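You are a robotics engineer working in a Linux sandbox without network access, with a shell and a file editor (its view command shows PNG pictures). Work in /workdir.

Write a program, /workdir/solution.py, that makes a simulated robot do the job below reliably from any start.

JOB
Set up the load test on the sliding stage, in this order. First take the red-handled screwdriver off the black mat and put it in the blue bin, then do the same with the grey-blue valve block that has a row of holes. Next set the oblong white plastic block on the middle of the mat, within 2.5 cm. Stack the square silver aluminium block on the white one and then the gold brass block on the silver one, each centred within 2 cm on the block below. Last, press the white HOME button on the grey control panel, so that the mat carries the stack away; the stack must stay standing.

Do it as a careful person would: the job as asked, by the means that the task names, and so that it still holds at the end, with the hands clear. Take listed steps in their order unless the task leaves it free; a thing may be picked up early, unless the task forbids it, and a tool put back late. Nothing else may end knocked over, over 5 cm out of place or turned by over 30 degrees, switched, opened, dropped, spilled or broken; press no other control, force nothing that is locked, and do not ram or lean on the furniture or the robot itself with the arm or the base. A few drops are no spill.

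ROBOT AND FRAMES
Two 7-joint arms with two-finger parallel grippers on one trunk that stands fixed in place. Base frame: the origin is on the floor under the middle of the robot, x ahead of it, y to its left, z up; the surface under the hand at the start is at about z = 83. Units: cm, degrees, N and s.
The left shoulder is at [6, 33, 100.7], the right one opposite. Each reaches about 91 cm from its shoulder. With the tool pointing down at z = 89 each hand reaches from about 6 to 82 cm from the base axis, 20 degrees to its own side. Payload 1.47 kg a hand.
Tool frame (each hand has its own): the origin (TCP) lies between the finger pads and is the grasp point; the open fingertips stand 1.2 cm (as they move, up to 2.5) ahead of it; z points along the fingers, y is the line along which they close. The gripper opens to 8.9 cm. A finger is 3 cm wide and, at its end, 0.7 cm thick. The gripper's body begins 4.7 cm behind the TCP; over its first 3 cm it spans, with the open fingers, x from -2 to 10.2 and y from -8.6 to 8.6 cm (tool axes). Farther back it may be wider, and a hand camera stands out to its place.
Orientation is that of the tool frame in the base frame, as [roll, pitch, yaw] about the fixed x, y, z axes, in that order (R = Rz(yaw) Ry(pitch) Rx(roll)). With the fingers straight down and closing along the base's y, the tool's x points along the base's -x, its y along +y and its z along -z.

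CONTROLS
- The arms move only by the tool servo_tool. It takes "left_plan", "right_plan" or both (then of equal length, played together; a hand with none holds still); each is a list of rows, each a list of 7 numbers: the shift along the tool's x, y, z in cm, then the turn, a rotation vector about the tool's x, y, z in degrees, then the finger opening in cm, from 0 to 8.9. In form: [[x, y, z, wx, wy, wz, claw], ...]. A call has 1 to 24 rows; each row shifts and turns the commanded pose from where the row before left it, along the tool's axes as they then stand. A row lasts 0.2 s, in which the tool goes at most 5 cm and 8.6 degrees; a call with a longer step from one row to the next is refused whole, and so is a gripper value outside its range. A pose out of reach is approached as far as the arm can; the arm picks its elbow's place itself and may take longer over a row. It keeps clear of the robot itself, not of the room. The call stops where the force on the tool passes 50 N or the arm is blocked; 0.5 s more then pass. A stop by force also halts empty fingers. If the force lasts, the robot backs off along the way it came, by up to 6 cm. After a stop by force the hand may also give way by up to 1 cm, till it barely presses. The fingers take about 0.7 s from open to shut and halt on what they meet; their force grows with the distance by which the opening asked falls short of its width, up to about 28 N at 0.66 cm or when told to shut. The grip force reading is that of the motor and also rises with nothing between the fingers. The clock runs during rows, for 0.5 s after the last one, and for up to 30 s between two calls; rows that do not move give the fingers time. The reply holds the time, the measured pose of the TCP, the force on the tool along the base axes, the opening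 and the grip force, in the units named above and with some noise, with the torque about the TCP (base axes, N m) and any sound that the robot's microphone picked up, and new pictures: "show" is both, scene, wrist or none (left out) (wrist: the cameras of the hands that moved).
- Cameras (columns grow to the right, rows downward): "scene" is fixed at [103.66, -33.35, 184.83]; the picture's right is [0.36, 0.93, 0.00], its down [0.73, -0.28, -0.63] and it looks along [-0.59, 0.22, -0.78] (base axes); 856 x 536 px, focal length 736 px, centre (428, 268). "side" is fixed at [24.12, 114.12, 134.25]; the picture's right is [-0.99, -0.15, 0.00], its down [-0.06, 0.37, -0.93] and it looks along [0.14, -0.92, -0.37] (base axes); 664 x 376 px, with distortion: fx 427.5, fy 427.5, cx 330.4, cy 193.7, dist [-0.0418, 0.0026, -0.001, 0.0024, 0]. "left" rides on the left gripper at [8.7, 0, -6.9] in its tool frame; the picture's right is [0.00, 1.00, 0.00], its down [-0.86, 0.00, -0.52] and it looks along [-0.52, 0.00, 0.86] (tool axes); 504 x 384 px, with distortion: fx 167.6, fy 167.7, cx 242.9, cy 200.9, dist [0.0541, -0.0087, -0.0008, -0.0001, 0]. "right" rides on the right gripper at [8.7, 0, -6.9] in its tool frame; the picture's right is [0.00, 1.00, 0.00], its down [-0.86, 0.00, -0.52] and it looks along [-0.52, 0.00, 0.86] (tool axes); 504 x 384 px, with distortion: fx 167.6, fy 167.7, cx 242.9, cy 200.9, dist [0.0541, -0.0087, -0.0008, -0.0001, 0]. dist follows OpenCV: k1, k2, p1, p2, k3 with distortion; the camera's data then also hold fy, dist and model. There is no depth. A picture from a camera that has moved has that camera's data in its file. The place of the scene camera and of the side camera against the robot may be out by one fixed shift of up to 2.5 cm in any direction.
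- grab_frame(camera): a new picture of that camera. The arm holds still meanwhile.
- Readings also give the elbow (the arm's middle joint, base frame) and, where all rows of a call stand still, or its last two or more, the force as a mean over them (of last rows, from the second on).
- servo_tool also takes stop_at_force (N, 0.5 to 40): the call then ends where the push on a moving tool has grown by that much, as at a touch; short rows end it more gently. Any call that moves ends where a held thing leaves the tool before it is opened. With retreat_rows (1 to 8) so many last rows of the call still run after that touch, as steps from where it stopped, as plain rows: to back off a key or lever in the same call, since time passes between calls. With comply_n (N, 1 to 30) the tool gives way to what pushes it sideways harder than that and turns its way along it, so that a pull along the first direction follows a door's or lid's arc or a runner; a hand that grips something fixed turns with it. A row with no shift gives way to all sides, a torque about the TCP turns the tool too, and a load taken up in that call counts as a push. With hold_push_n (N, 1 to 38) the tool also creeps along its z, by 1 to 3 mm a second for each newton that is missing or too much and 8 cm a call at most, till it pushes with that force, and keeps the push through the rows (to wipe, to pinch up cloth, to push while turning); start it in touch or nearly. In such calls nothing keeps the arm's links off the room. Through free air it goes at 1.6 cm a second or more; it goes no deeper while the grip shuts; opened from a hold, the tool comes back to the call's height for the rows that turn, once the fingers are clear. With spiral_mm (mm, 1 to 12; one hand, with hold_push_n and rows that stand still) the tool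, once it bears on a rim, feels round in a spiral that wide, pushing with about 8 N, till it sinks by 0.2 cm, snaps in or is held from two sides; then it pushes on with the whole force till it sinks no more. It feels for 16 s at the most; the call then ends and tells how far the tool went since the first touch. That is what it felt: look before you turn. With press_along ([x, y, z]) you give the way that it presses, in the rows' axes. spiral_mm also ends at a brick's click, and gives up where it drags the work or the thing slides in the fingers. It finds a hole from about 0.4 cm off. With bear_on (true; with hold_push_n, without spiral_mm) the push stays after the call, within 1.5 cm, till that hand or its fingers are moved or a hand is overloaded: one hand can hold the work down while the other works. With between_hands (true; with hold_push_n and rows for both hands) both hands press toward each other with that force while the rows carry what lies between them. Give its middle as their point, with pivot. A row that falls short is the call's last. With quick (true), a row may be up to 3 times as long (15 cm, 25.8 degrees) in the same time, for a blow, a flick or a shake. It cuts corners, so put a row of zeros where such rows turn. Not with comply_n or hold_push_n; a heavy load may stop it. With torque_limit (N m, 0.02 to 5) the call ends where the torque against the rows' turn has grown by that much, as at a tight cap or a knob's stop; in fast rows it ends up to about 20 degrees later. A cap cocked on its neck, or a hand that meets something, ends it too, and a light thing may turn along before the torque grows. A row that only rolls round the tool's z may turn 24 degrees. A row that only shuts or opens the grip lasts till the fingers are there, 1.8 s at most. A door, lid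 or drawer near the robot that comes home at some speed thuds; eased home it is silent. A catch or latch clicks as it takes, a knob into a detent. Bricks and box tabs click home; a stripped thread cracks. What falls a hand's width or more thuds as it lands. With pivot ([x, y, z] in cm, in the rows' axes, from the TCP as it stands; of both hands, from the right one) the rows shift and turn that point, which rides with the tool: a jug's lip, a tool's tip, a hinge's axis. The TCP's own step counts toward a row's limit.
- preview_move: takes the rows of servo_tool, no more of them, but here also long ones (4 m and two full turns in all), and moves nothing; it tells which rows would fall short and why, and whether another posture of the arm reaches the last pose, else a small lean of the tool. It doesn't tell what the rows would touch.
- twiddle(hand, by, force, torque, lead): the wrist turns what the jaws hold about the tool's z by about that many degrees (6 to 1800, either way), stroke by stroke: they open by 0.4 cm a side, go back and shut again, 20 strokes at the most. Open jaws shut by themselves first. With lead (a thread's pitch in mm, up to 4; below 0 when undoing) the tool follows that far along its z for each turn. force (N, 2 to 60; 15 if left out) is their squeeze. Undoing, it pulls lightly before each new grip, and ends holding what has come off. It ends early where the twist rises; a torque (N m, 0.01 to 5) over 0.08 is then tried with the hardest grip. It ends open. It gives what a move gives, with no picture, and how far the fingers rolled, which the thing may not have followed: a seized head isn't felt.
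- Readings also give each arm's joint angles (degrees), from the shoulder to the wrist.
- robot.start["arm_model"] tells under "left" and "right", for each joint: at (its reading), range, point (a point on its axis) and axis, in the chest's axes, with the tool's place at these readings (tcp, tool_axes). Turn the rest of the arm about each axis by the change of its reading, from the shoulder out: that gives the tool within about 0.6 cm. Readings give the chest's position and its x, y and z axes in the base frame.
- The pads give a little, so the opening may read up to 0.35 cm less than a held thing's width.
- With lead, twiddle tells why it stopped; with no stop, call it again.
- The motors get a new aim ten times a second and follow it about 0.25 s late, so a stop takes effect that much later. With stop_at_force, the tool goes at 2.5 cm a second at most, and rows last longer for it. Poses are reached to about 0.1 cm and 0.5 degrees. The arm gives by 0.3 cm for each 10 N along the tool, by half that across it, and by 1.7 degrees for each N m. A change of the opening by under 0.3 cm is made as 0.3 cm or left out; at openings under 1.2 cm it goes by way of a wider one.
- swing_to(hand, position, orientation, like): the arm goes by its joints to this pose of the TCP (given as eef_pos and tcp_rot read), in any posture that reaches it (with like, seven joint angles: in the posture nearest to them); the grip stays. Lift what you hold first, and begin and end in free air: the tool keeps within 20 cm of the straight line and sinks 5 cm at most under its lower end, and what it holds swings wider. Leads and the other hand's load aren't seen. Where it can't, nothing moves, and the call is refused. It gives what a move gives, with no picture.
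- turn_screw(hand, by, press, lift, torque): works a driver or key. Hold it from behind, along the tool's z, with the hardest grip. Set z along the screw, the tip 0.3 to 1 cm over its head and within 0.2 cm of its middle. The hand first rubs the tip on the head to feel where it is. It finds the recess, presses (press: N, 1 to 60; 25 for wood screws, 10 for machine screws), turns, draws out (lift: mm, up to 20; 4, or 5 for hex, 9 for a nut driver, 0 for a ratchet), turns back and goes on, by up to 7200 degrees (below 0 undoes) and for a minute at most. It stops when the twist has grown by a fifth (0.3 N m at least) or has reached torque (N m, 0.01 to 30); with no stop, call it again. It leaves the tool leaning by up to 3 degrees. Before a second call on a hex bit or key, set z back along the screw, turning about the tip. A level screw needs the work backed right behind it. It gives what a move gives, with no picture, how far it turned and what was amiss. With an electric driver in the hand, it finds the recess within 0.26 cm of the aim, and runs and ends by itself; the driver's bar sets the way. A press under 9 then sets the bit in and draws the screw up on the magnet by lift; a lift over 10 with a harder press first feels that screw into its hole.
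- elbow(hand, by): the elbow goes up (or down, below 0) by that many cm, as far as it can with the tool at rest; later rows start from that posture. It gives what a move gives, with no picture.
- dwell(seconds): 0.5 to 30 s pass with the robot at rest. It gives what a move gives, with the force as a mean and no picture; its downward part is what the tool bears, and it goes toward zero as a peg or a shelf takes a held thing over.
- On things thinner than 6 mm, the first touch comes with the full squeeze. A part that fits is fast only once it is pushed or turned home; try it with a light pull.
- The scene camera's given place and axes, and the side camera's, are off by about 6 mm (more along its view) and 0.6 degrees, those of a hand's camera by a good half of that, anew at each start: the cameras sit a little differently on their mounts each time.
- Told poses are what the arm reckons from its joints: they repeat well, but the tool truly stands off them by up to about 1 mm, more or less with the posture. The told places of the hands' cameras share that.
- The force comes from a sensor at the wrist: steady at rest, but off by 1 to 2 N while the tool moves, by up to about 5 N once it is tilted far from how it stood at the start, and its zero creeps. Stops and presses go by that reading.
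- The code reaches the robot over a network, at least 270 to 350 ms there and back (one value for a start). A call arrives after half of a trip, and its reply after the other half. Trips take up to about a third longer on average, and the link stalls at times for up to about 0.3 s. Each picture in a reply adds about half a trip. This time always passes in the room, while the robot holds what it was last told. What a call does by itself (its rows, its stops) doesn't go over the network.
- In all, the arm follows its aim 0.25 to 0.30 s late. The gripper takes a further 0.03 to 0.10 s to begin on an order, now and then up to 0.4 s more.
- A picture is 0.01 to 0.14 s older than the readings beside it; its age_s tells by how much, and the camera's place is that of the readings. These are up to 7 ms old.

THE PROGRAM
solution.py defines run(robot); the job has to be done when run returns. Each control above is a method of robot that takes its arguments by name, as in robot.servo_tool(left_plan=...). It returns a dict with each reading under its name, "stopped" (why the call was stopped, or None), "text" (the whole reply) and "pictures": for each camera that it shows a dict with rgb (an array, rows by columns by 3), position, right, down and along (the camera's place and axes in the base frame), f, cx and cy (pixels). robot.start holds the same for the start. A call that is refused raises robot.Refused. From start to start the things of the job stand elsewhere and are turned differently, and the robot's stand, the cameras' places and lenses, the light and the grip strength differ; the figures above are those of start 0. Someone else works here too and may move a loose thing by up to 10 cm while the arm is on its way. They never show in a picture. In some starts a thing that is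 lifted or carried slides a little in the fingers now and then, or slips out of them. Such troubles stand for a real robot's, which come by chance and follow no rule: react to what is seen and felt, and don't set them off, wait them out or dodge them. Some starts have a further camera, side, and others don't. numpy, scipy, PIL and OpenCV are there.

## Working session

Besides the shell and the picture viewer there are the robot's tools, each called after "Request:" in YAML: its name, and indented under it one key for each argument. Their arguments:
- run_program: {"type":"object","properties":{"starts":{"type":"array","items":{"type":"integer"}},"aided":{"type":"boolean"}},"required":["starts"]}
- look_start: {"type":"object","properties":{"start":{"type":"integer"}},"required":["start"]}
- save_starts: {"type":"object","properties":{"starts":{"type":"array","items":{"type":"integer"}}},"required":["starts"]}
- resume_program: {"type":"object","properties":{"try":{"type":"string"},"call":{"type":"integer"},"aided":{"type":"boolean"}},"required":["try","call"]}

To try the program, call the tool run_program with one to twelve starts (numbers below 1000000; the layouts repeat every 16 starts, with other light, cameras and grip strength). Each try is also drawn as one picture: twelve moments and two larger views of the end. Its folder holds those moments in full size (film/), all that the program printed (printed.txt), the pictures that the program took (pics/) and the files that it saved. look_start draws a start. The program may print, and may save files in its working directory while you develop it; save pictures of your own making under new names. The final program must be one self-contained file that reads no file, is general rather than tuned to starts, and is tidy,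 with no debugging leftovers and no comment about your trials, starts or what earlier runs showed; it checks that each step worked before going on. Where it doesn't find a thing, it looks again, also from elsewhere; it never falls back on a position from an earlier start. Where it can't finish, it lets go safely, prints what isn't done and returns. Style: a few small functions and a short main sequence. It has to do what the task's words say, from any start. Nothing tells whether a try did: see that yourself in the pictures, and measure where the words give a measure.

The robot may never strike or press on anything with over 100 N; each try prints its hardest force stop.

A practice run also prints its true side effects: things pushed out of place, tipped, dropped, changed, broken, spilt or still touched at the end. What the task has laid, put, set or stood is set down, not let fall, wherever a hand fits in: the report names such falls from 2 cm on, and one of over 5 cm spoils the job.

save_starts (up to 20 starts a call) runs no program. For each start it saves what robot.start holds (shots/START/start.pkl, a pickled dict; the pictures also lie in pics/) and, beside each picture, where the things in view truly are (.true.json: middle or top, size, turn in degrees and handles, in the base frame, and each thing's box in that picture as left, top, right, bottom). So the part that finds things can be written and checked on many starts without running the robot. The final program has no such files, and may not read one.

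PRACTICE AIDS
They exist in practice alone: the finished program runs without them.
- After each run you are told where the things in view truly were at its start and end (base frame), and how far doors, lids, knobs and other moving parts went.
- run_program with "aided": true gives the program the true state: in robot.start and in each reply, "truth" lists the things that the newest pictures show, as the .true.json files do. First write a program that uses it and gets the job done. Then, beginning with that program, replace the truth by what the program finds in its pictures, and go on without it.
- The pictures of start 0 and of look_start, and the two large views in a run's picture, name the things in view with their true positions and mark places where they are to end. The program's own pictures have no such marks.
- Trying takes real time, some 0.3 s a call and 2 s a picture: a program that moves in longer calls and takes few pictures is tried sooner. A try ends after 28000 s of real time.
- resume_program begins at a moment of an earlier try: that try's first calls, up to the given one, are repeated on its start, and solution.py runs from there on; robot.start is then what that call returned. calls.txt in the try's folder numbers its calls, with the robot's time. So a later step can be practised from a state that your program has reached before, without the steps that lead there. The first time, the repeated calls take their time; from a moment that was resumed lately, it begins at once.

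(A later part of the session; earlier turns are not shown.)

View /workdir/dev/z.png

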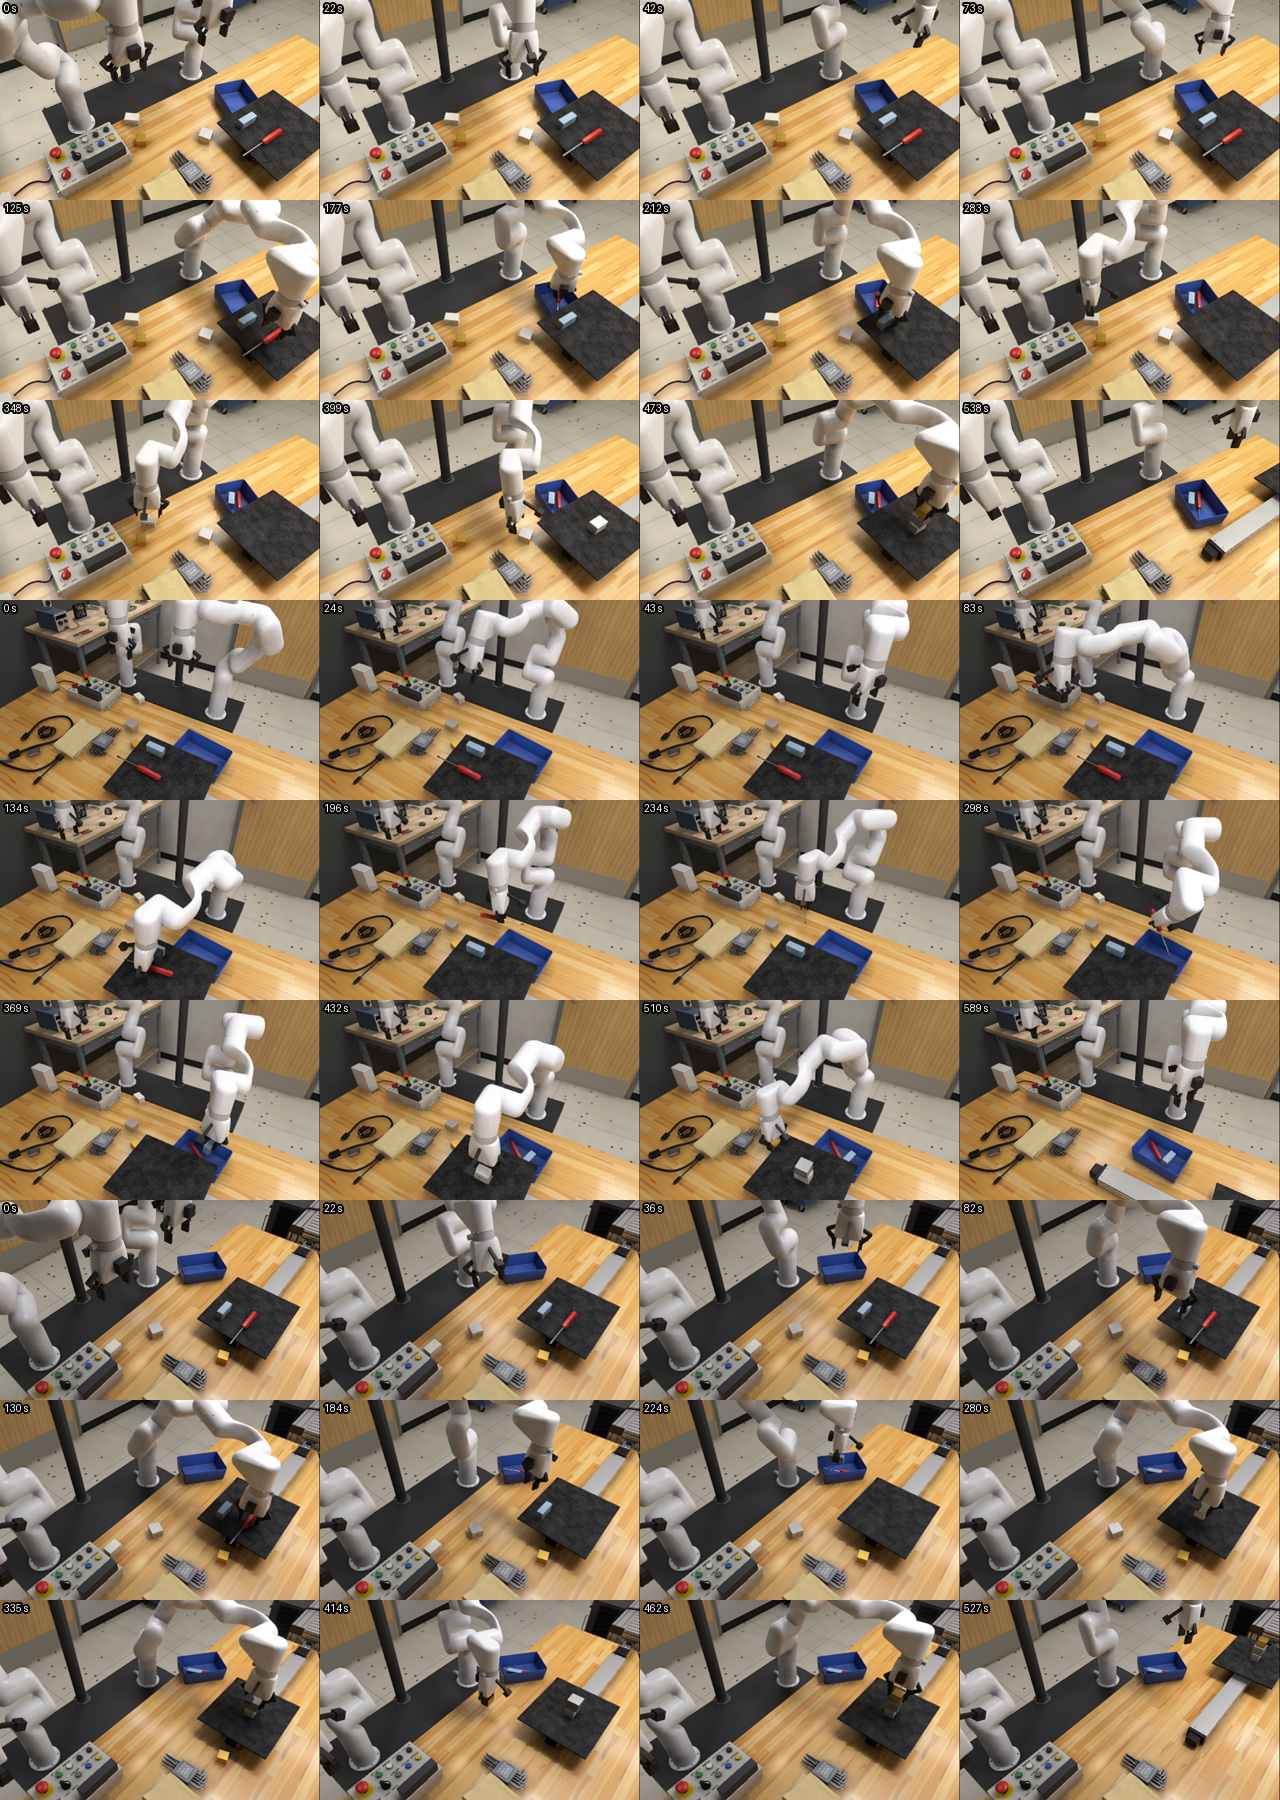

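Request:
run_program:
  starts: [8002,8003,8005,8006,8007,8008,8009,8010,8011,8012,8014,8015]
  aided: false

```text
start 8002: the program ran to its end; ended at 487 s after 129 calls; force stops 0; side effects: none; picture: runs/024_start8002/film.png
truly, at the start (base frame, cm): screwdriver middle [71.5, 16.2, 92.6], turned -90.0 degrees; parts bin middle [49.5, 52.3, 86.7], turned 121.0 degrees; valve block middle [61.5, 18.2, 93.5], turned -90.0 degrees; nylon test block middle [46.8, 5.0, 85.0], turned 101.0 degrees; black mat top [69.5, 26.2, 91.5], turned -90.0 degrees; aluminium test block middle [53.4, 24.5, 85.0], turned -158.0 degrees; brass test block middle [60.8, 7.8, 84.7], turned 61.0 degrees; home button middle [32.0, -37.0, 89.6], slid to -0.0 (shut 0.0, open 0.4); teach button middle [37.0, -28.0, 89.6], slid to -0.0 (shut 0.0, open 0.4); jog left button middle [32.0, -28.0, 89.6], slid to -0.0 (shut 0.0, open 0.4); recall button middle [37.0, -32.5, 89.6], slid to -0.0 (shut 0.0, open 0.4); jog right button middle [32.0, -32.5, 89.6], slid to -0.0 (shut 0.0, open 0.4); reset button middle [37.0, -37.0, 89.6], slid to -0.0 (shut 0.0, open 0.4); 8 mm hex key middle [60.5, -6.0, 83.8], turned -88.0 degrees; hex key holder middle [63.4, -9.6, 84.2], turned -88.0 degrees; 7 mm hex key middle [61.0, -6.9, 83.8], turned -88.0 degrees
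truly, at the end (base frame, cm): screwdriver middle [50.1, 51.9, 84.5], turned 2.0 degrees; parts bin middle [49.5, 52.3, 86.7], turned 121.0 degrees; valve block middle [52.8, 55.6, 85.4], turned 0.0 degrees; nylon test block middle [69.8, 74.3, 93.5], turned 90.0 degrees; black mat top [69.5, 74.2, 91.5], turned -90.0 degrees; aluminium test block middle [70.2, 74.5, 97.5], turned -180.0 degrees; brass test block middle [70.2, 74.7, 101.2], turned 0.0 degrees; home button middle [32.0, -37.0, 89.6], slid to -0.0 (shut 0.0, open 0.4); emergency stop middle [33.0, -48.0, 91.1], slid to 0.0 (shut 0.0, open 0.8); cycle button middle [32.0, -41.5, 89.6], slid to -0.0 (shut 0.0, open 0.4); speed selector middle [37.2, -42.2, 90.1], turned to 0.0 degrees (shut 0.0, open 60.0); stage power switch middle [42.2, -48.0, 90.1], turned to 60.0 degrees (shut 0.0, open 60.0); reset button middle [37.0, -37.0, 89.6], slid to -0.0 (shut 0.0, open 0.4); jog right button middle [32.0, -32.5, 89.6], slid to -0.0 (shut 0.0, open 0.4); recall button middle [37.0, -32.5, 89.6], slid to -0.0 (shut 0.0, open 0.4); stage control panel plug middle [41.7, -69.0, 93.0], turned -90.0 degrees
truly, parts that move: home button slides from 0 (shut) to 4 (open) mm: -0 at the start, -0 to 3.4 on the way, -0 at the end; teach button slides from 0 (shut) to 4 (open) mm: -0 at the start, -0 to -0 on the way, -0 at the end; jog left button slides from 0 (shut) to 4 (open) mm: -0 at the start, -0 to -0 on the way, -0 at the end; recall button slides from 0 (shut) to 4 (open) mm: -0 at the start, -0 to -0 on the way, -0 at the end; jog right button slides from 0 (shut) to 4 (open) mm: -0 at the start, -0 to -0 on the way, -0 at the end; reset button slides from 0 (shut) to 4 (open) mm: -0 at the start, -0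 to -0 on the way, -0 at the end; speed selector turns from 0 (shut) to 60 (open) degrees: 0 at the start, 0 to 0 on the way, 0 at the end; cycle button slides from 0 (shut) to 4 (open) mm: -0 at the start, -0 to -0 on the way, -0 at the end

start 8003: the program ran to its end; ended at 581 s after 143 calls; force stops 0; side effects: none; picture: runs/024_start8003/film.png
truly, at the start (base frame, cm): screwdriver middle [66.5, 16.2, 92.6], turned -90.0 degrees; parts bin middle [33.7, 50.4, 86.7], turned 63.0 degrees; valve block middle [56.5, 18.2, 93.5], turned -90.0 degrees; nylon test block middle [42.7, -12.0, 85.0], turned 46.0 degrees; black mat top [64.5, 26.2, 91.5], turned -90.0 degrees; aluminium test block middle [55.6, 27.5, 85.0], turned -86.0 degrees; brass test block middle [34.0, -7.7, 84.7], turned 35.0 degrees; home button middle [27.0, -37.0, 89.6], slid to -0.0 (shut 0.0, open 0.4); teach button middle [32.0, -28.0, 89.6], slid to -0.0 (shut 0.0, open 0.4); jog left button middle [27.0, -28.0, 89.6], slid to -0.0 (shut 0.0, open 0.4); recall button middle [32.0, -32.5, 89.6], slid to -0.0 (shut 0.0, open 0.4); jog right button middle [27.0, -32.5, 89.6], slid to -0.0 (shut 0.0, open 0.4); reset button middle [32.0, -37.0, 89.6], slid to -0.0 (shut 0.0, open 0.4); 8 mm hex key middle [55.5, -6.0, 83.8], turned -88.0 degrees; hex key holder middle [58.4, -9.6, 84.2], turned -88.0 degrees; 7 mm hex key middle [56.0, -6.9, 83.8], turned -88.0 degrees
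truly, at the end (base frame, cm): screwdriver middle [33.0, 51.3, 84.5], turned 125.0 degrees; parts bin middle [33.6, 50.3, 86.7], turned 63.0 degrees; valve block middle [29.4, 51.9, 85.4], turned -68.0 degrees; nylon test block middle [64.9, 74.4, 93.5], turned 89.0 degrees; black mat top [64.5, 74.2, 91.5], turned -90.0 degrees; aluminium test block middle [64.9, 74.4, 97.5], turned -180.0 degrees; brass test block middle [65.0, 74.1, 101.2], turned 0.0 degrees; home button middle [27.0, -37.0, 89.6], slid to -0.0 (shut 0.0, open 0.4); emergency stop middle [28.0, -48.0, 91.1], slid to 0.0 (shut 0.0, open 0.8); speed selector middle [32.2, -42.2, 90.1], turned to 0.0 degrees (shut 0.0, open 60.0); stage power switch middle [37.2, -48.0, 90.1], turned to 60.0 degrees (shut 0.0, open 60.0); cycle button middle [27.0, -41.5, 89.6], slid to -0.0 (shut 0.0, open 0.4); reset button middle [32.0, -37.0, 89.6], slid to -0.0 (shut 0.0, open 0.4); recall button middle [32.0, -32.5, 89.6], slid to -0.0 (shut 0.0, open 0.4); jog right button middle [27.0, -32.5, 89.6], slid to -0.0 (shut 0.0, open 0.4); stage control panel plug middle [36.8, -69.0, 93.0], turned -90.0 degrees
truly, parts that move: home button slides from 0 (shut) to 4 (open) mm: -0 at the start, -0 to 3.3 on the way, -0 at the end; teach button slides from 0 (shut) to 4 (open) mm: -0 at the start, -0 to -0 on the way, -0 at the end; jog left button slides from 0 (shut) to 4 (open) mm: -0 at the start, -0 to -0 on the way, -0 at the end; recall button slides from 0 (shut) to 4 (open) mm: -0 at the start, -0 to -0 on the way, -0 at the end; jog right button slides from 0 (shut) to 4 (open) mm: -0 at the start, -0 to -0 on the way, -0 at the end; reset button slides from 0 (shut) to 4 (open) mm: -0 at the start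, -0 to -0 on the way, -0 at the end; speed selector turns from 0 (shut) to 60 (open) degrees: 0 at the start, 0 to 0 on the way, 0 at the end; cycle button slides from 0 (shut) to 4 (open) mm: -0 at the start, -0 to -0 on the way, -0 at the end

start 8005: the program ran to its end; ended at 557 s after 146 calls; force stops 0; side effects: none; picture: runs/024_start8005/film.png
truly, at the start (base frame, cm): screwdriver middle [66.5, 11.2, 92.6], turned -90.0 degrees; parts bin middle [48.6, 39.1, 86.7], turned 1.0 degrees; valve block middle [56.5, 13.2, 93.5], turned -90.0 degrees; nylon test block middle [30.4, -4.4, 85.0], turned 143.0 degrees; black mat top [64.5, 21.2, 91.5], turned -90.0 degrees; aluminium test block middle [34.0, 15.2, 85.0], turned -7.0 degrees; brass test block middle [47.5, 3.1, 84.7], turned 89.0 degrees; home button middle [27.0, -42.0, 89.6], slid to -0.0 (shut 0.0, open 0.4); teach button middle [32.0, -33.0, 89.6], slid to -0.0 (shut 0.0, open 0.4); jog left button middle [27.0, -33.0, 89.6], slid to -0.0 (shut 0.0, open 0.4); 8 mm hex key middle [55.5, -11.0, 83.8], turned -88.0 degrees; recall button middle [32.0, -37.5, 89.6], slid to -0.0 (shut 0.0, open 0.4); 7 mm hex key middle [56.0, -11.9, 83.8], turned -88.0 degrees; hex key holder middle [58.4, -14.6, 84.2], turned -88.0 degrees; 4 mm hex key middle [58.9, -11.4, 84.8], turned -88.0 degrees; 3.5 mm hex key middle [59.2, -12.2, 84.8], turned -88.0 degrees
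truly, at the end (base frame, cm): screwdriver middle [47.7, 38.3, 84.5], turned -68.0 degrees; parts bin middle [48.4, 39.1, 86.7], turned 1.0 degrees; valve block middle [49.8, 43.7, 85.4], turned -65.0 degrees; nylon test block middle [64.7, 69.2, 93.5], turned 90.0 degrees; black mat top [64.5, 69.2, 91.5], turned -90.0 degrees; aluminium test block middle [64.7, 69.0, 97.5], turned -91.0 degrees; brass test block middle [64.7, 68.8, 101.2], turned 90.0 degrees; home button middle [27.0, -42.0, 89.6], slid to -0.0 (shut 0.0, open 0.4); emergency stop middle [28.0, -53.0, 91.1], slid to 0.0 (shut 0.0, open 0.8); speed selector middle [32.2, -47.2, 90.1], turned to 0.0 degrees (shut 0.0, open 60.0); cycle button middle [27.0, -46.5, 89.6], slid to -0.0 (shut 0.0, open 0.4); reset button middle [32.0, -42.0, 89.6], slid to -0.0 (shut 0.0, open 0.4); stage power switch middle [37.2, -53.0, 90.1], turned to 60.0 degrees (shut 0.0, open 60.0); recall button middle [32.0, -37.5, 89.6], slid to -0.0 (shut 0.0, open 0.4); jog right button middle [27.0, -37.5, 89.6], slid to -0.0 (shut 0.0, open 0.4); teach button middle [32.0, -33.0, 89.6], slid to -0.0 (shut 0.0, open 0.4)
truly, parts that move: home button slides from 0 (shut) to 4 (open) mm: -0 at the start, -0 to 3.4 on the way, -0 at the end; teach button slides from 0 (shut) to 4 (open) mm: -0 at the start, -0 to -0 on the way, -0 at the end; jog left button slides from 0 (shut) to 4 (open) mm: -0 at the start, -0 to -0 on the way, -0 at the end; recall button slides from 0 (shut) to 4 (open) mm: -0 at the start, -0 to -0 on the way, -0 at the end; reset button slides from 0 (shut) to 4 (open) mm: -0 at the start, -0 to -0 on the way, -0 at the end; jog right button slides from 0 (shut) to 4 (open) mm: -0 at the start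, -0 to -0 on the way, -0 at the end; speed selector turns from 0 (shut) to 60 (open) degrees: 0 at the start, 0 to 0 on the way, 0 at the end; cycle button slides from 0 (shut) to 4 (open) mm: -0 at the start, -0 to -0 on the way, -0 at the end
Looking again: a pose was out of reach

start 8006: the program ran to its end; ended at 464 s after 125 calls; force stops 0; side effects: none; picture: runs/024_start8006/film.png
truly, at the start (base frame, cm): screwdriver middle [66.5, 16.2, 92.6], turned -90.0 degrees; parts bin middle [41.0, 46.5, 86.7], turned 9.0 degrees; valve block middle [56.5, 18.2, 93.5], turned -90.0 degrees; nylon test block middle [27.9, -5.4, 85.0], turned 59.0 degrees; black mat top [64.5, 26.2, 91.5], turned -90.0 degrees; aluminium test block middle [31.2, 7.4, 85.0], turned -59.0 degrees; brass test block middle [43.8, -4.0, 84.7], turned 156.0 degrees; home button middle [27.0, -37.0, 89.6], slid to -0.0 (shut 0.0, open 0.4); teach button middle [32.0, -28.0, 89.6], slid to -0.0 (shut 0.0, open 0.4); jog left button middle [27.0, -28.0, 89.6], slid to -0.0 (shut 0.0, open 0.4); recall button middle [32.0, -32.5, 89.6], slid to -0.0 (shut 0.0, open 0.4); jog right button middle [27.0, -32.5, 89.6], slid to -0.0 (shut 0.0, open 0.4); reset button middle [32.0, -37.0, 89.6], slid to -0.0 (shut 0.0, open 0.4); speed selector middle [32.2, -42.2, 90.1], turned to 0.0 degrees (shut 0.0, open 60.0); cycle button middle [27.0, -41.5, 89.6], slid to -0.0 (shut 0.0, open 0.4); 8 mm hex key middle [55.5, -6.0, 83.8], turned -88.0 degrees
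truly, at the end (base frame, cm): screwdriver middle [41.2, 45.2, 84.5], turned -110.0 degrees; parts bin middle [41.0, 46.5, 86.7], turned 9.0 degrees; valve block middle [38.9, 50.0, 85.4], turned -107.0 degrees; nylon test block middle [64.7, 74.0, 93.5], turned 90.0 degrees; black mat top [64.5, 74.2, 91.5], turned -90.0 degrees; aluminium test block middle [64.8, 74.1, 97.5], turned 0.0 degrees; brass test block middle [65.1, 74.0, 101.2], turned 90.0 degrees; home button middle [27.0, -37.0, 89.6], slid to -0.0 (shut 0.0, open 0.4); emergency stop middle [28.0, -48.0, 91.1], slid to 0.0 (shut 0.0, open 0.8); speed selector middle [32.2, -42.2, 90.1], turned to 0.0 degrees (shut 0.0, open 60.0); stage power switch middle [37.2, -48.0, 90.1], turned to 60.0 degrees (shut 0.0, open 60.0); cycle button middle [27.0, -41.5, 89.6], slid to -0.0 (shut 0.0, open 0.4); reset button middle [32.0, -37.0, 89.6], slid to -0.0 (shut 0.0, open 0.4); recall button middle [32.0, -32.5, 89.6], slid to -0.0 (shut 0.0, open 0.4); jog right button middle [27.0, -32.5, 89.6], slid to -0.0 (shut 0.0, open 0.4); stage control panel plug middle [36.7, -69.0, 93.0], turned -90.0 degrees
truly, parts that move: home button slides from 0 (shut) to 4 (open) mm: -0 at the start, -0 to 3.3 on the way, -0 at the end; teach button slides from 0 (shut) to 4 (open) mm: -0 at the start, -0 to -0 on the way, -0 at the end; jog left button slides from 0 (shut) to 4 (open) mm: -0 at the start, -0 to -0 on the way, -0 at the end; recall button slides from 0 (shut) to 4 (open) mm: -0 at the start, -0 to -0 on the way, -0 at the end; jog right button slides from 0 (shut) to 4 (open) mm: -0 at the start, -0 to -0 on the way, -0 at the end; reset button slides from 0 (shut) to 4 (open) mm: -0 at the start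, -0 to -0 on the way, -0 at the end; speed selector turns from 0 (shut) to 60 (open) degrees: 0 at the start, 0 to 0 on the way, 0 at the end; cycle button slides from 0 (shut) to 4 (open) mm: -0 at the start, -0 to -0 on the way, -0 at the end

start 8007: the program ran to its end; ended at 540 s after 141 calls; force stops 0; side effects: none; picture: runs/024_start8007/film.png
truly, at the start (base frame, cm): screwdriver middle [66.5, 16.2, 92.6], turned -90.0 degrees; parts bin middle [43.3, 41.4, 86.7], turned -84.0 degrees; valve block middle [56.5, 18.2, 93.5], turned -90.0 degrees; nylon test block middle [42.1, -21.7, 85.0], turned -56.0 degrees; black mat top [64.5, 26.2, 91.5], turned -90.0 degrees; aluminium test block middle [49.7, 12.8, 85.0], turned -161.0 degrees; brass test block middle [30.4, -7.3, 84.7], turned -121.0 degrees; home button middle [27.0, -37.0, 89.6], slid to -0.0 (shut 0.0, open 0.4); teach button middle [32.0, -28.0, 89.6], slid to -0.0 (shut 0.0, open 0.4); jog left button middle [27.0, -28.0, 89.6], slid to -0.0 (shut 0.0, open 0.4); recall button middle [32.0, -32.5, 89.6], slid to -0.0 (shut 0.0, open 0.4); jog right button middle [27.0, -32.5, 89.6], slid to -0.0 (shut 0.0, open 0.4); reset button middle [32.0, -37.0, 89.6], slid to -0.0 (shut 0.0, open 0.4); 8 mm hex key middle [55.5, -6.0, 83.8], turned -88.0 degrees; hex key holder middle [58.4, -9.6, 84.2], turned -88.0 degrees; 7 mm hex key middle [56.0, -6.9, 83.8], turned -88.0 degrees
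truly, at the end (base frame, cm): screwdriver middle [44.3, 41.4, 84.5], turned 34.0 degrees; parts bin middle [43.3, 41.3, 86.7], turned -84.0 degrees; valve block middle [38.5, 42.1, 85.4], turned -146.0 degrees; nylon test block middle [64.7, 74.4, 93.5], turned -90.0 degrees; black mat top [64.5, 74.2, 91.5], turned -90.0 degrees; aluminium test block middle [64.8, 73.6, 97.5], turned -91.0 degrees; brass test block middle [64.9, 73.3, 101.2], turned -90.0 degrees; home button middle [27.0, -37.0, 89.6], slid to -0.0 (shut 0.0, open 0.4); emergency stop middle [28.0, -48.0, 91.1], slid to 0.0 (shut 0.0, open 0.8); speed selector middle [32.2, -42.2, 90.1], turned to 0.0 degrees (shut 0.0, open 60.0); stage power switch middle [37.2, -48.0, 90.1], turned to 60.0 degrees (shut 0.0, open 60.0); cycle button middle [27.0, -41.5, 89.6], slid to -0.0 (shut 0.0, open 0.4); reset button middle [32.0, -37.0, 89.6], slid to -0.0 (shut 0.0, open 0.4); recall button middle [32.0, -32.5, 89.6], slid to -0.0 (shut 0.0, open 0.4); jog right button middle [27.0, -32.5, 89.6], slid to -0.0 (shut 0.0, open 0.4); stage control panel plug middle [36.7, -69.0, 93.0], turned -90.0 degrees
truly, parts that move: home button slides from 0 (shut) to 4 (open) mm: -0 at the start, -0 to 3.2 on the way, -0 at the end; teach button slides from 0 (shut) to 4 (open) mm: -0 at the start, -0 to -0 on the way, -0 at the end; jog left button slides from 0 (shut) to 4 (open) mm: -0 at the start, -0 to -0 on the way, -0 at the end; recall button slides from 0 (shut) to 4 (open) mm: -0 at the start, -0 to -0 on the way, -0 at the end; jog right button slides from 0 (shut) to 4 (open) mm: -0 at the start, -0 to -0 on the way, -0 at the end; reset button slides from 0 (shut) to 4 (open) mm: -0 at the start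, -0 to -0 on the way, -0 at the end; speed selector turns from 0 (shut) to 60 (open) degrees: 0 at the start, 0 to 0 on the way, 0 at the end; cycle button slides from 0 (shut) to 4 (open) mm: -0 at the start, -0 to -0 on the way, -0 at the end
Looking again: the brass slipped out of the fingers

start 8008: the program ran to its end; ended at 668 s after 167 calls; force stops 0; side effects: none; picture: runs/024_start8008/film.png
truly, at the start (base frame, cm): screwdriver middle [66.5, 16.2, 92.6], turned -90.0 degrees; parts bin middle [44.8, 27.8, 86.7], turned -108.0 degrees; valve block middle [56.5, 18.2, 93.5], turned -90.0 degrees; nylon test block middle [24.9, -15.4, 85.0], turned 50.0 degrees; black mat top [64.5, 26.2, 91.5], turned -90.0 degrees; aluminium test block middle [49.0, 5.2, 85.0], turned -59.0 degrees; brass test block middle [36.1, -17.6, 84.7], turned -121.0 degrees; home button middle [27.0, -37.0, 89.6], slid to -0.0 (shut 0.0, open 0.4); teach button middle [32.0, -28.0, 89.6], slid to -0.0 (shut 0.0, open 0.4); jog left button middle [27.0, -28.0, 89.6], slid to -0.0 (shut 0.0, open 0.4); recall button middle [32.0, -32.5, 89.6], slid to -0.0 (shut 0.0, open 0.4); jog right button middle [27.0, -32.5, 89.6], slid to -0.0 (shut 0.0, open 0.4); reset button middle [32.0, -37.0, 89.6], slid to -0.0 (shut 0.0, open 0.4); speed selector middle [32.2, -42.2, 90.1], turned to 0.0 degrees (shut 0.0, open 60.0); cycle button middle [27.0, -41.5, 89.6], slid to -0.0 (shut 0.0, open 0.4); emergency stop middle [28.0, -48.0, 91.1], slid to 0.0 (shut 0.0, open 0.8)
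truly, at the end (base frame, cm): screwdriver middle [45.7, 26.9, 84.5], turned -46.0 degrees; parts bin middle [44.9, 27.9, 86.7], turned -108.0 degrees; valve block middle [40.1, 27.3, 85.4], turned -46.0 degrees; nylon test block middle [64.7, 74.4, 93.5], turned 90.0 degrees; black mat top [64.5, 74.2, 91.5], turned -90.0 degrees; aluminium test block middle [64.8, 74.6, 97.5], turned 0.0 degrees; brass test block middle [64.9, 74.3, 101.2], turned -91.0 degrees; home button middle [27.0, -37.0, 89.6], slid to -0.0 (shut 0.0, open 0.4); emergency stop middle [28.0, -48.0, 91.1], slid to 0.0 (shut 0.0, open 0.8); speed selector middle [32.2, -42.2, 90.1], turned to 0.0 degrees (shut 0.0, open 60.0); stage power switch middle [37.2, -48.0, 90.1], turned to 60.0 degrees (shut 0.0, open 60.0); cycle button middle [27.0, -41.5, 89.6], slid to -0.0 (shut 0.0, open 0.4); reset button middle [32.0, -37.0, 89.6], slid to -0.0 (shut 0.0, open 0.4); recall button middle [32.0, -32.5, 89.6], slid to -0.0 (shut 0.0, open 0.4); jog right button middle [27.0, -32.5, 89.6], slid to -0.0 (shut 0.0, open 0.4); stage control panel plug middle [36.7, -69.0, 93.0], turned -90.0 degrees
truly, parts that move: home button slides from 0 (shut) to 4 (open) mm: -0 at the start, -0 to 3.3 on the way, -0 at the end; teach button slides from 0 (shut) to 4 (open) mm: -0 at the start, -0 to -0 on the way, -0 at the end; jog left button slides from 0 (shut) to 4 (open) mm: -0 at the start, -0 to -0 on the way, -0 at the end; recall button slides from 0 (shut) to 4 (open) mm: -0 at the start, -0 to -0 on the way, -0 at the end; jog right button slides from 0 (shut) to 4 (open) mm: -0 at the start, -0 to -0 on the way, -0 at the end; reset button slides from 0 (shut) to 4 (open) mm: -0 at the start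, -0 to -0 on the way, -0 at the end; speed selector turns from 0 (shut) to 60 (open) degrees: 0 at the start, 0 to 0 on the way, 0 at the end; cycle button slides from 0 (shut) to 4 (open) mm: -0 at the start, -0 to -0 on the way, -0 at the end
Looking again: the brass slipped out of the fingers
Looking again: the brass slipped out of the fingers
Looking again: the hand met something

start 8009: the program ran to its end; ended at 461 s after 123 calls; force stops 0; side effects: none; picture: runs/024_start8009/film.png
truly, at the start (base frame, cm): screwdriver middle [71.5, 21.2, 92.6], turned -90.0 degrees; parts bin middle [49.9, 39.2, 86.7], turned 172.0 degrees; valve block middle [61.5, 23.2, 93.5], turned -90.0 degrees; nylon test block middle [28.2, -7.5, 85.0], turned 67.0 degrees; black mat top [69.5, 31.2, 91.5], turned -90.0 degrees; aluminium test block middle [48.6, 1.7, 85.0], turned 86.0 degrees; brass test block middle [57.9, 10.6, 84.7], turned -20.0 degrees; home button middle [32.0, -32.0, 89.6], slid to -0.0 (shut 0.0, open 0.4); teach button middle [37.0, -23.0, 89.6], slid to -0.0 (shut 0.0, open 0.4); jog left button middle [32.0, -23.0, 89.6], slid to -0.0 (shut 0.0, open 0.4); recall button middle [37.0, -27.5, 89.6], slid to -0.0 (shut 0.0, open 0.4); jog right button middle [32.0, -27.5, 89.6], slid to -0.0 (shut 0.0, open 0.4); reset button middle [37.0, -32.0, 89.6], slid to -0.0 (shut 0.0, open 0.4); speed selector middle [37.2, -37.2, 90.1], turned to 0.0 degrees (shut 0.0, open 60.0); cycle button middle [32.0, -36.5, 89.6], slid to -0.0 (shut 0.0, open 0.4); emergency stop middle [33.0, -43.0, 91.1], slid to 0.0 (shut 0.0, open 0.8)
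truly, at the end (base frame, cm): screwdriver middle [49.9, 39.3, 84.5], turned 50.0 degrees; parts bin middle [49.6, 39.3, 86.7], turned 172.0 degrees; valve block middle [49.5, 44.4, 85.4], turned -154.0 degrees; nylon test block middle [69.8, 79.0, 93.5], turned 90.0 degrees; black mat top [69.5, 79.2, 91.5], turned -90.0 degrees; aluminium test block middle [69.9, 79.0, 97.5], turned 89.0 degrees; brass test block middle [69.9, 78.6, 101.2], turned -19.0 degrees; home button middle [32.0, -32.0, 89.6], slid to -0.0 (shut 0.0, open 0.4); emergency stop middle [33.0, -43.0, 91.1], slid to 0.0 (shut 0.0, open 0.8); cycle button middle [32.0, -36.5, 89.6], slid to -0.0 (shut 0.0, open 0.4); speed selector middle [37.2, -37.2, 90.1], turned to 0.0 degrees (shut 0.0, open 60.0); stage power switch middle [42.2, -43.0, 90.1], turned to 60.0 degrees (shut 0.0, open 60.0); stage control panel plug middle [41.8, -64.0, 93.0], turned -90.0 degrees; reset button middle [37.0, -32.0, 89.6], slid to -0.0 (shut 0.0, open 0.4); jog right button middle [32.0, -27.5, 89.6], slid to -0.0 (shut 0.0, open 0.4); stage control panel cord middle [37.1, -57.8, 84.4]
truly, parts that move: home button slides from 0 (shut) to 4 (open) mm: -0 at the start, -0 to 3.4 on the way, -0 at the end; teach button slides from 0 (shut) to 4 (open) mm: -0 at the start, -0 to -0 on the way, -0 at the end; jog left button slides from 0 (shut) to 4 (open) mm: -0 at the start, -0 to -0 on the way, -0 at the end; recall button slides from 0 (shut) to 4 (open) mm: -0 at the start, -0 to -0 on the way, -0 at the end; jog right button slides from 0 (shut) to 4 (open) mm: -0 at the start, -0 to -0 on the way, -0 at the end; reset button slides from 0 (shut) to 4 (open) mm: -0 at the start, -0 to -0 on the way,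 -0 at the end; speed selector turns from 0 (shut) to 60 (open) degrees: 0 at the start, 0 to 0 on the way, 0 at the end; cycle button slides from 0 (shut) to 4 (open) mm: -0 at the start, -0 to -0 on the way, -0 at the end

start 8010: the program ran to its end; ended at 481 s after 127 calls; force stops 0; side effects: none; picture: runs/024_start8010/film.png
truly, at the start (base frame, cm): screwdriver middle [71.5, 11.2, 92.6], turned -90.0 degrees; parts bin middle [35.4, 33.8, 86.7], turned -152.0 degrees; valve block middle [61.5, 13.2, 93.5], turned -90.0 degrees; nylon test block middle [31.9, 2.5, 85.0], turned -161.0 degrees; black mat top [69.5, 21.2, 91.5], turned -90.0 degrees; aluminium test block middle [31.7, 13.1, 85.0], turned -73.0 degrees; brass test block middle [54.5, 0.5, 84.7], turned -67.0 degrees; home button middle [32.0, -42.0, 89.6], slid to -0.0 (shut 0.0, open 0.4); teach button middle [37.0, -33.0, 89.6], slid to -0.0 (shut 0.0, open 0.4); jog left button middle [32.0, -33.0, 89.6], slid to -0.0 (shut 0.0, open 0.4); recall button middle [37.0, -37.5, 89.6], slid to -0.0 (shut 0.0, open 0.4); jog right button middle [32.0, -37.5, 89.6], slid to -0.0 (shut 0.0, open 0.4); 8 mm hex key middle [60.5, -11.0, 83.8], turned -88.0 degrees; 7 mm hex key middle [61.0, -11.9, 83.8], turned -88.0 degrees; reset button middle [37.0, -42.0, 89.6], slid to -0.0 (shut 0.0, open 0.4); hex key holder middle [63.4, -14.6, 84.2], turned -88.0 degrees
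truly, at the end (base frame, cm): screwdriver middle [34.8, 33.0, 84.5], turned -90.0 degrees; parts bin middle [35.4, 33.8, 86.7], turned -152.0 degrees; valve block middle [38.9, 30.3, 85.4], turned -96.0 degrees; nylon test block middle [69.7, 69.3, 93.5], turned 90.0 degrees; black mat top [69.5, 69.2, 91.5], turned -90.0 degrees; aluminium test block middle [69.6, 69.4, 97.5], turned 89.0 degrees; brass test block middle [69.9, 69.6, 101.2], turned -90.0 degrees; home button middle [32.0, -42.0, 89.6], slid to -0.0 (shut 0.0, open 0.4); emergency stop middle [33.0, -53.0, 91.1], slid to 0.0 (shut 0.0, open 0.8); cycle button middle [32.0, -46.5, 89.6], slid to -0.0 (shut 0.0, open 0.4); speed selector middle [37.2, -47.2, 90.1], turned to 0.0 degrees (shut 0.0, open 60.0); reset button middle [37.0, -42.0, 89.6], slid to -0.0 (shut 0.0, open 0.4); jog right button middle [32.0, -37.5, 89.6], slid to -0.0 (shut 0.0, open 0.4); stage power switch middle [42.2, -53.0, 90.1], turned to 60.0 degrees (shut 0.0, open 60.0); recall button middle [37.0, -37.5, 89.6], slid to -0.0 (shut 0.0, open 0.4); jog left button middle [32.0, -33.0, 89.6], slid to -0.0 (shut 0.0, open 0.4)
truly, parts that move: home button slides from 0 (shut) to 4 (open) mm: -0 at the start, -0 to 3.4 on the way, -0 at the end; teach button slides from 0 (shut) to 4 (open) mm: -0 at the start, -0 to -0 on the way, -0 at the end; jog left button slides from 0 (shut) to 4 (open) mm: -0 at the start, -0 to -0 on the way, -0 at the end; recall button slides from 0 (shut) to 4 (open) mm: -0 at the start, -0 to -0 on the way, -0 at the end; jog right button slides from 0 (shut) to 4 (open) mm: -0 at the start, -0 to -0 on the way, -0 at the end; reset button slides from 0 (shut) to 4 (open) mm: -0 at the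 start, -0 to -0 on the way, -0 at the end; speed selector turns from 0 (shut) to 60 (open) degrees: 0 at the start, 0 to 0 on the way, 0 at the end; cycle button slides from 0 (shut) to 4 (open) mm: -0 at the start, -0 to -0 on the way, -0 at the end

start 8011: the program ran to its end; ended at 454 s after 124 calls; force stops 0; side effects: none; picture: runs/024_start8011/film.png
truly, at the start (base frame, cm): screwdriver middle [71.5, 16.2, 92.6], turned -90.0 degrees; parts bin middle [37.6, 52.2, 86.7], turned -77.0 degrees; valve block middle [61.5, 18.2, 93.5], turned -90.0 degrees; nylon test block middle [51.7, -18.8, 85.0], turned -26.0 degrees; black mat top [69.5, 26.2, 91.5], turned -90.0 degrees; aluminium test block middle [42.2, 7.8, 85.0], turned -61.0 degrees; brass test block middle [56.1, 3.3, 84.7], turned 81.0 degrees; home button middle [32.0, -37.0, 89.6], slid to -0.0 (shut 0.0, open 0.4); teach button middle [37.0, -28.0, 89.6], slid to -0.0 (shut 0.0, open 0.4); jog left button middle [32.0, -28.0, 89.6], slid to -0.0 (shut 0.0, open 0.4); recall button middle [37.0, -32.5, 89.6], slid to -0.0 (shut 0.0, open 0.4); jog right button middle [32.0, -32.5, 89.6], slid to -0.0 (shut 0.0, open 0.4); reset button middle [37.0, -37.0, 89.6], slid to -0.0 (shut 0.0, open 0.4); speed selector middle [37.2, -42.2, 90.1], turned to 0.0 degrees (shut 0.0, open 60.0); cycle button middle [32.0, -41.5, 89.6], slid to -0.0 (shut 0.0, open 0.4); emergency stop middle [33.0, -48.0, 91.1], slid to 0.0 (shut 0.0, open 0.8)
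truly, at the end (base frame, cm): screwdriver middle [38.0, 52.4, 84.5], turned -15.0 degrees; parts bin middle [37.6, 52.3, 86.7], turned -77.0 degrees; valve block middle [33.8, 49.6, 85.4], turned 165.0 degrees; nylon test block middle [69.6, 74.2, 93.5], turned 0.0 degrees; black mat top [69.5, 74.2, 91.5], turned -90.0 degrees; aluminium test block middle [69.9, 74.1, 97.5], turned -90.0 degrees; brass test block middle [70.2, 73.9, 101.2], turned 0.0 degrees; home button middle [32.0, -37.0, 89.6], slid to -0.0 (shut 0.0, open 0.4); emergency stop middle [33.0, -48.0, 91.1], slid to 0.0 (shut 0.0, open 0.8); cycle button middle [32.0, -41.5, 89.6], slid to -0.0 (shut 0.0, open 0.4); speed selector middle [37.2, -42.2, 90.1], turned to 0.0 degrees (shut 0.0, open 60.0); stage power switch middle [42.2, -48.0, 90.1], turned to 60.0 degrees (shut 0.0, open 60.0); reset button middle [37.0, -37.0, 89.6], slid to -0.0 (shut 0.0, open 0.4); jog right button middle [32.0, -32.5, 89.6], slid to -0.0 (shut 0.0, open 0.4); recall button middle [37.0, -32.5, 89.6], slid to -0.0 (shut 0.0, open 0.4); stage control panel plug middle [41.7, -69.0, 93.0], turned -90.0 degrees
truly, parts that move: home button slides from 0 (shut) to 4 (open) mm: -0 at the start, -0 to 3.4 on the way, -0 at the end; teach button slides from 0 (shut) to 4 (open) mm: -0 at the start, -0 to -0 on the way, -0 at the end; jog left button slides from 0 (shut) to 4 (open) mm: -0 at the start, -0 to -0 on the way, -0 at the end; recall button slides from 0 (shut) to 4 (open) mm: -0 at the start, -0 to -0 on the way, -0 at the end; jog right button slides from 0 (shut) to 4 (open) mm: -0 at the start, -0 to -0 on the way, -0 at the end; reset button slides from 0 (shut) to 4 (open) mm: -0 at the start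, -0 to -0 on the way, -0 at the end; speed selector turns from 0 (shut) to 60 (open) degrees: 0 at the start, 0 to 0 on the way, 0 at the end; cycle button slides from 0 (shut) to 4 (open) mm: -0 at the start, -0 to -0 on the way, -0 at the end

start 8012: the program ran to its end; ended at 473 s after 123 calls; force stops 0; side effects: none; picture: runs/024_start8012/film.png
truly, at the start (base frame, cm): screwdriver middle [71.5, 11.2, 92.6], turned -90.0 degrees; parts bin middle [51.1, 42.3, 86.7], turned -136.0 degrees; valve block middle [61.5, 13.2, 93.5], turned -90.0 degrees; nylon test block middle [52.0, -28.6, 85.0], turned 12.0 degrees; black mat top [69.5, 21.2, 91.5], turned -90.0 degrees; aluminium test block middle [46.8, -8.8, 85.0], turned -146.0 degrees; brass test block middle [43.1, 12.1, 84.7], turned 76.0 degrees; home button middle [32.0, -42.0, 89.6], slid to -0.0 (shut 0.0, open 0.4); jog left button middle [32.0, -33.0, 89.6], slid to -0.0 (shut 0.0, open 0.4); teach button middle [37.0, -33.0, 89.6], slid to -0.0 (shut 0.0, open 0.4); jog right button middle [32.0, -37.5, 89.6], slid to -0.0 (shut 0.0, open 0.4); recall button middle [37.0, -37.5, 89.6], slid to -0.0 (shut 0.0, open 0.4); reset button middle [37.0, -42.0, 89.6], slid to -0.0 (shut 0.0, open 0.4); cycle button middle [32.0, -46.5, 89.6], slid to -0.0 (shut 0.0, open 0.4); speed selector middle [37.2, -47.2, 90.1], turned to 0.0 degrees (shut 0.0, open 60.0); emergency stop middle [33.0, -53.0, 91.1], slid to 0.0 (shut 0.0, open 0.8)
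truly, at the end (base frame, cm): screwdriver middle [51.5, 41.5, 84.5], turned -75.0 degrees; parts bin middle [51.1, 42.3, 86.7], turned -136.0 degrees; valve block middle [47.0, 44.2, 85.4], turned -75.0 degrees; nylon test block middle [69.7, 69.3, 93.5], turned 90.0 degrees; black mat top [69.5, 69.2, 91.5], turned -90.0 degrees; aluminium test block middle [70.0, 69.3, 97.5], turned -180.0 degrees; brass test block middle [70.4, 69.3, 101.2], turned 180.0 degrees; home button middle [32.0, -42.0, 89.6], slid to -0.0 (shut 0.0, open 0.4); emergency stop middle [33.0, -53.0, 91.1], slid to 0.0 (shut 0.0, open 0.8); cycle button middle [32.0, -46.5, 89.6], slid to -0.0 (shut 0.0, open 0.4); speed selector middle [37.2, -47.2, 90.1], turned to 0.0 degrees (shut 0.0, open 60.0); reset button middle [37.0, -42.0, 89.6], slid to -0.0 (shut 0.0, open 0.4); jog right button middle [32.0, -37.5, 89.6], slid to -0.0 (shut 0.0, open 0.4); stage power switch middle [42.2, -53.0, 90.1], turned to 60.0 degrees (shut 0.0, open 60.0); recall button middle [37.0, -37.5, 89.6], slid to -0.0 (shut 0.0, open 0.4); jog left button middle [32.0, -33.0, 89.6], slid to -0.0 (shut 0.0, open 0.4)
truly, parts that move: home button slides from 0 (shut) to 4 (open) mm: -0 at the start, -0 to 3.3 on the way, -0 at the end; jog left button slides from 0 (shut) to 4 (open) mm: -0 at the start, -0 to -0 on the way, -0 at the end; teach button slides from 0 (shut) to 4 (open) mm: -0 at the start, -0 to -0 on the way, -0 at the end; jog right button slides from 0 (shut) to 4 (open) mm: -0 at the start, -0 to -0 on the way, -0 at the end; recall button slides from 0 (shut) to 4 (open) mm: -0 at the start, -0 to -0 on the way, -0 at the end; reset button slides from 0 (shut) to 4 (open) mm: -0 at the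 start, -0 to -0 on the way, -0 at the end; cycle button slides from 0 (shut) to 4 (open) mm: -0 at the start, -0 to -0 on the way, -0 at the end; speed selector turns from 0 (shut) to 60 (open) degrees: 0 at the start, 0 to 0 on the way, 0 at the end

start 8014: the program ran to its end; ended at 455 s after 124 calls; force stops 0; side effects: none; picture: runs/024_start8014/film.png
truly, at the start (base frame, cm): screwdriver middle [66.5, 16.2, 92.6], turned -90.0 degrees; parts bin middle [29.5, 44.5, 86.7], turned -178.0 degrees; valve block middle [56.5, 18.2, 93.5], turned -90.0 degrees; nylon test block middle [43.8, -14.8, 85.0], turned 2.0 degrees; black mat top [64.5, 26.2, 91.5], turned -90.0 degrees; aluminium test block middle [31.0, 21.0, 85.0], turned -124.0 degrees; brass test block middle [53.7, 1.2, 84.7], turned -127.0 degrees; home button middle [27.0, -37.0, 89.6], slid to -0.0 (shut 0.0, open 0.4); teach button middle [32.0, -28.0, 89.6], slid to -0.0 (shut 0.0, open 0.4); jog left button middle [27.0, -28.0, 89.6], slid to -0.0 (shut 0.0, open 0.4); recall button middle [32.0, -32.5, 89.6], slid to -0.0 (shut 0.0, open 0.4); jog right button middle [27.0, -32.5, 89.6], slid to -0.0 (shut 0.0, open 0.4); reset button middle [32.0, -37.0, 89.6], slid to -0.0 (shut 0.0, open 0.4); 8 mm hex key middle [55.5, -6.0, 83.8], turned -88.0 degrees; hex key holder middle [58.4, -9.6, 84.2], turned -88.0 degrees; 7 mm hex key middle [56.0, -6.9, 83.8], turned -88.0 degrees
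truly, at the end (base frame, cm): screwdriver middle [30.8, 44.1, 84.5], turned -61.0 degrees; parts bin middle [29.5, 44.5, 86.7], turned -178.0 degrees; valve block middle [29.3, 40.5, 85.4], turned 136.0 degrees; nylon test block middle [64.8, 74.2, 93.5], turned -90.0 degrees; black mat top [64.5, 74.2, 91.5], turned -90.0 degrees; aluminium test block middle [64.8, 74.1, 97.5], turned 179.0 degrees; brass test block middle [64.9, 73.6, 101.2], turned -90.0 degrees; home button middle [27.0, -37.0, 89.6], slid to -0.0 (shut 0.0, open 0.4); emergency stop middle [28.0, -48.0, 91.1], slid to 0.0 (shut 0.0, open 0.8); speed selector middle [32.2, -42.2, 90.1], turned to 0.0 degrees (shut 0.0, open 60.0); stage power switch middle [37.2, -48.0, 90.1], turned to 60.0 degrees (shut 0.0, open 60.0); cycle button middle [27.0, -41.5, 89.6], slid to -0.0 (shut 0.0, open 0.4); reset button middle [32.0, -37.0, 89.6], slid to -0.0 (shut 0.0, open 0.4); recall button middle [32.0, -32.5, 89.6], slid to -0.0 (shut 0.0, open 0.4); jog right button middle [27.0, -32.5, 89.6], slid to -0.0 (shut 0.0, open 0.4); stage control panel plug middle [36.7, -69.0, 93.0], turned -90.0 degrees
truly, parts that move: home button slides from 0 (shut) to 4 (open) mm: -0 at the start, -0 to 3.3 on the way, -0 at the end; teach button slides from 0 (shut) to 4 (open) mm: -0 at the start, -0 to -0 on the way, -0 at the end; jog left button slides from 0 (shut) to 4 (open) mm: -0 at the start, -0 to -0 on the way, -0 at the end; recall button slides from 0 (shut) to 4 (open) mm: -0 at the start, -0 to -0 on the way, -0 at the end; jog right button slides from 0 (shut) to 4 (open) mm: -0 at the start, -0 to -0 on the way, -0 at the end; reset button slides from 0 (shut) to 4 (open) mm: -0 at the start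, -0 to -0 on the way, -0 at the end; speed selector turns from 0 (shut) to 60 (open) degrees: 0 at the start, 0 to 0 on the way, 0 at the end; cycle button slides from 0 (shut) to 4 (open) mm: -0 at the start, -0 to -0 on the way, -0 at the end

start 8015: the program ran to its end; ended at 457 s after 121 calls; force stops 0; side effects: none; picture: runs/024_start8015/film.png
truly, at the start (base frame, cm): screwdriver middle [66.5, 16.2, 92.6], turned -90.0 degrees; parts bin middle [30.8, 44.1, 86.7], turned 24.0 degrees; valve block middle [56.5, 18.2, 93.5], turned -90.0 degrees; nylon test block middle [31.6, 1.0, 85.0], turned -64.0 degrees; black mat top [64.5, 26.2, 91.5], turned -90.0 degrees; aluminium test block middle [48.2, 12.3, 85.0], turned 108.0 degrees; brass test block middle [41.9, -0.6, 84.7], turned 34.0 degrees; home button middle [27.0, -37.0, 89.6], slid to -0.0 (shut 0.0, open 0.4); teach button middle [32.0, -28.0, 89.6], slid to -0.0 (shut 0.0, open 0.4); jog left button middle [27.0, -28.0, 89.6], slid to -0.0 (shut 0.0, open 0.4); recall button middle [32.0, -32.5, 89.6], slid to -0.0 (shut 0.0, open 0.4); jog right button middle [27.0, -32.5, 89.6], slid to -0.0 (shut 0.0, open 0.4); reset button middle [32.0, -37.0, 89.6], slid to -0.0 (shut 0.0, open 0.4); speed selector middle [32.2, -42.2, 90.1], turned to 0.0 degrees (shut 0.0, open 60.0); 8 mm hex key middle [55.5, -6.0, 83.8], turned -88.0 degrees; hex key holder middle [58.4, -9.6, 84.2], turned -88.0 degrees
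truly, at the end (base frame, cm): screwdriver middle [29.7, 43.1, 84.5], turned -91.0 degrees; parts bin middle [30.8, 44.1, 86.7], turned 24.0 degrees; valve block middle [33.9, 41.0, 85.4], turned -101.0 degrees; nylon test block middle [64.9, 74.2, 93.5], turned -91.0 degrees; black mat top [64.5, 74.2, 91.5], turned -90.0 degrees; aluminium test block middle [64.9, 74.0, 97.5], turned 179.0 degrees; brass test block middle [65.0, 73.7, 101.2], turned 90.0 degrees; home button middle [27.0, -37.0, 89.6], slid to -0.0 (shut 0.0, open 0.4); emergency stop middle [28.0, -48.0, 91.1], slid to 0.0 (shut 0.0, open 0.8); speed selector middle [32.2, -42.2, 90.1], turned to 0.0 degrees (shut 0.0, open 60.0); stage power switch middle [37.2, -48.0, 90.1], turned to 60.0 degrees (shut 0.0, open 60.0); cycle button middle [27.0, -41.5, 89.6], slid to -0.0 (shut 0.0, open 0.4); reset button middle [32.0, -37.0, 89.6], slid to -0.0 (shut 0.0, open 0.4); recall button middle [32.0, -32.5, 89.6], slid to -0.0 (shut 0.0, open 0.4); jog right button middle [27.0, -32.5, 89.6], slid to -0.0 (shut 0.0, open 0.4); stage control panel plug middle [36.7, -69.0, 93.0], turned -90.0 degrees
truly, parts that move: home button slides from 0 (shut) to 4 (open) mm: -0 at the start, -0 to 3.3 on the way, -0 at the end; teach button slides from 0 (shut) to 4 (open) mm: -0 at the start, -0 to -0 on the way, -0 at the end; jog left button slides from 0 (shut) to 4 (open) mm: -0 at the start, -0 to -0 on the way, -0 at the end; recall button slides from 0 (shut) to 4 (open) mm: -0 at the start, -0 to -0 on the way, -0 at the end; jog right button slides from 0 (shut) to 4 (open) mm: -0 at the start, -0 to -0 on the way, -0 at the end; reset button slides from 0 (shut) to 4 (open) mm: -0 at the start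, -0 to -0 on the way, -0 at the end; speed selector turns from 0 (shut) to 60 (open) degrees: 0 at the start, 0 to 0 on the way, 0 at the end; cycle button slides from 0 (shut) to 4 (open) mm: -0 at the start, -0 to -0 on the way, -0 at the end
```

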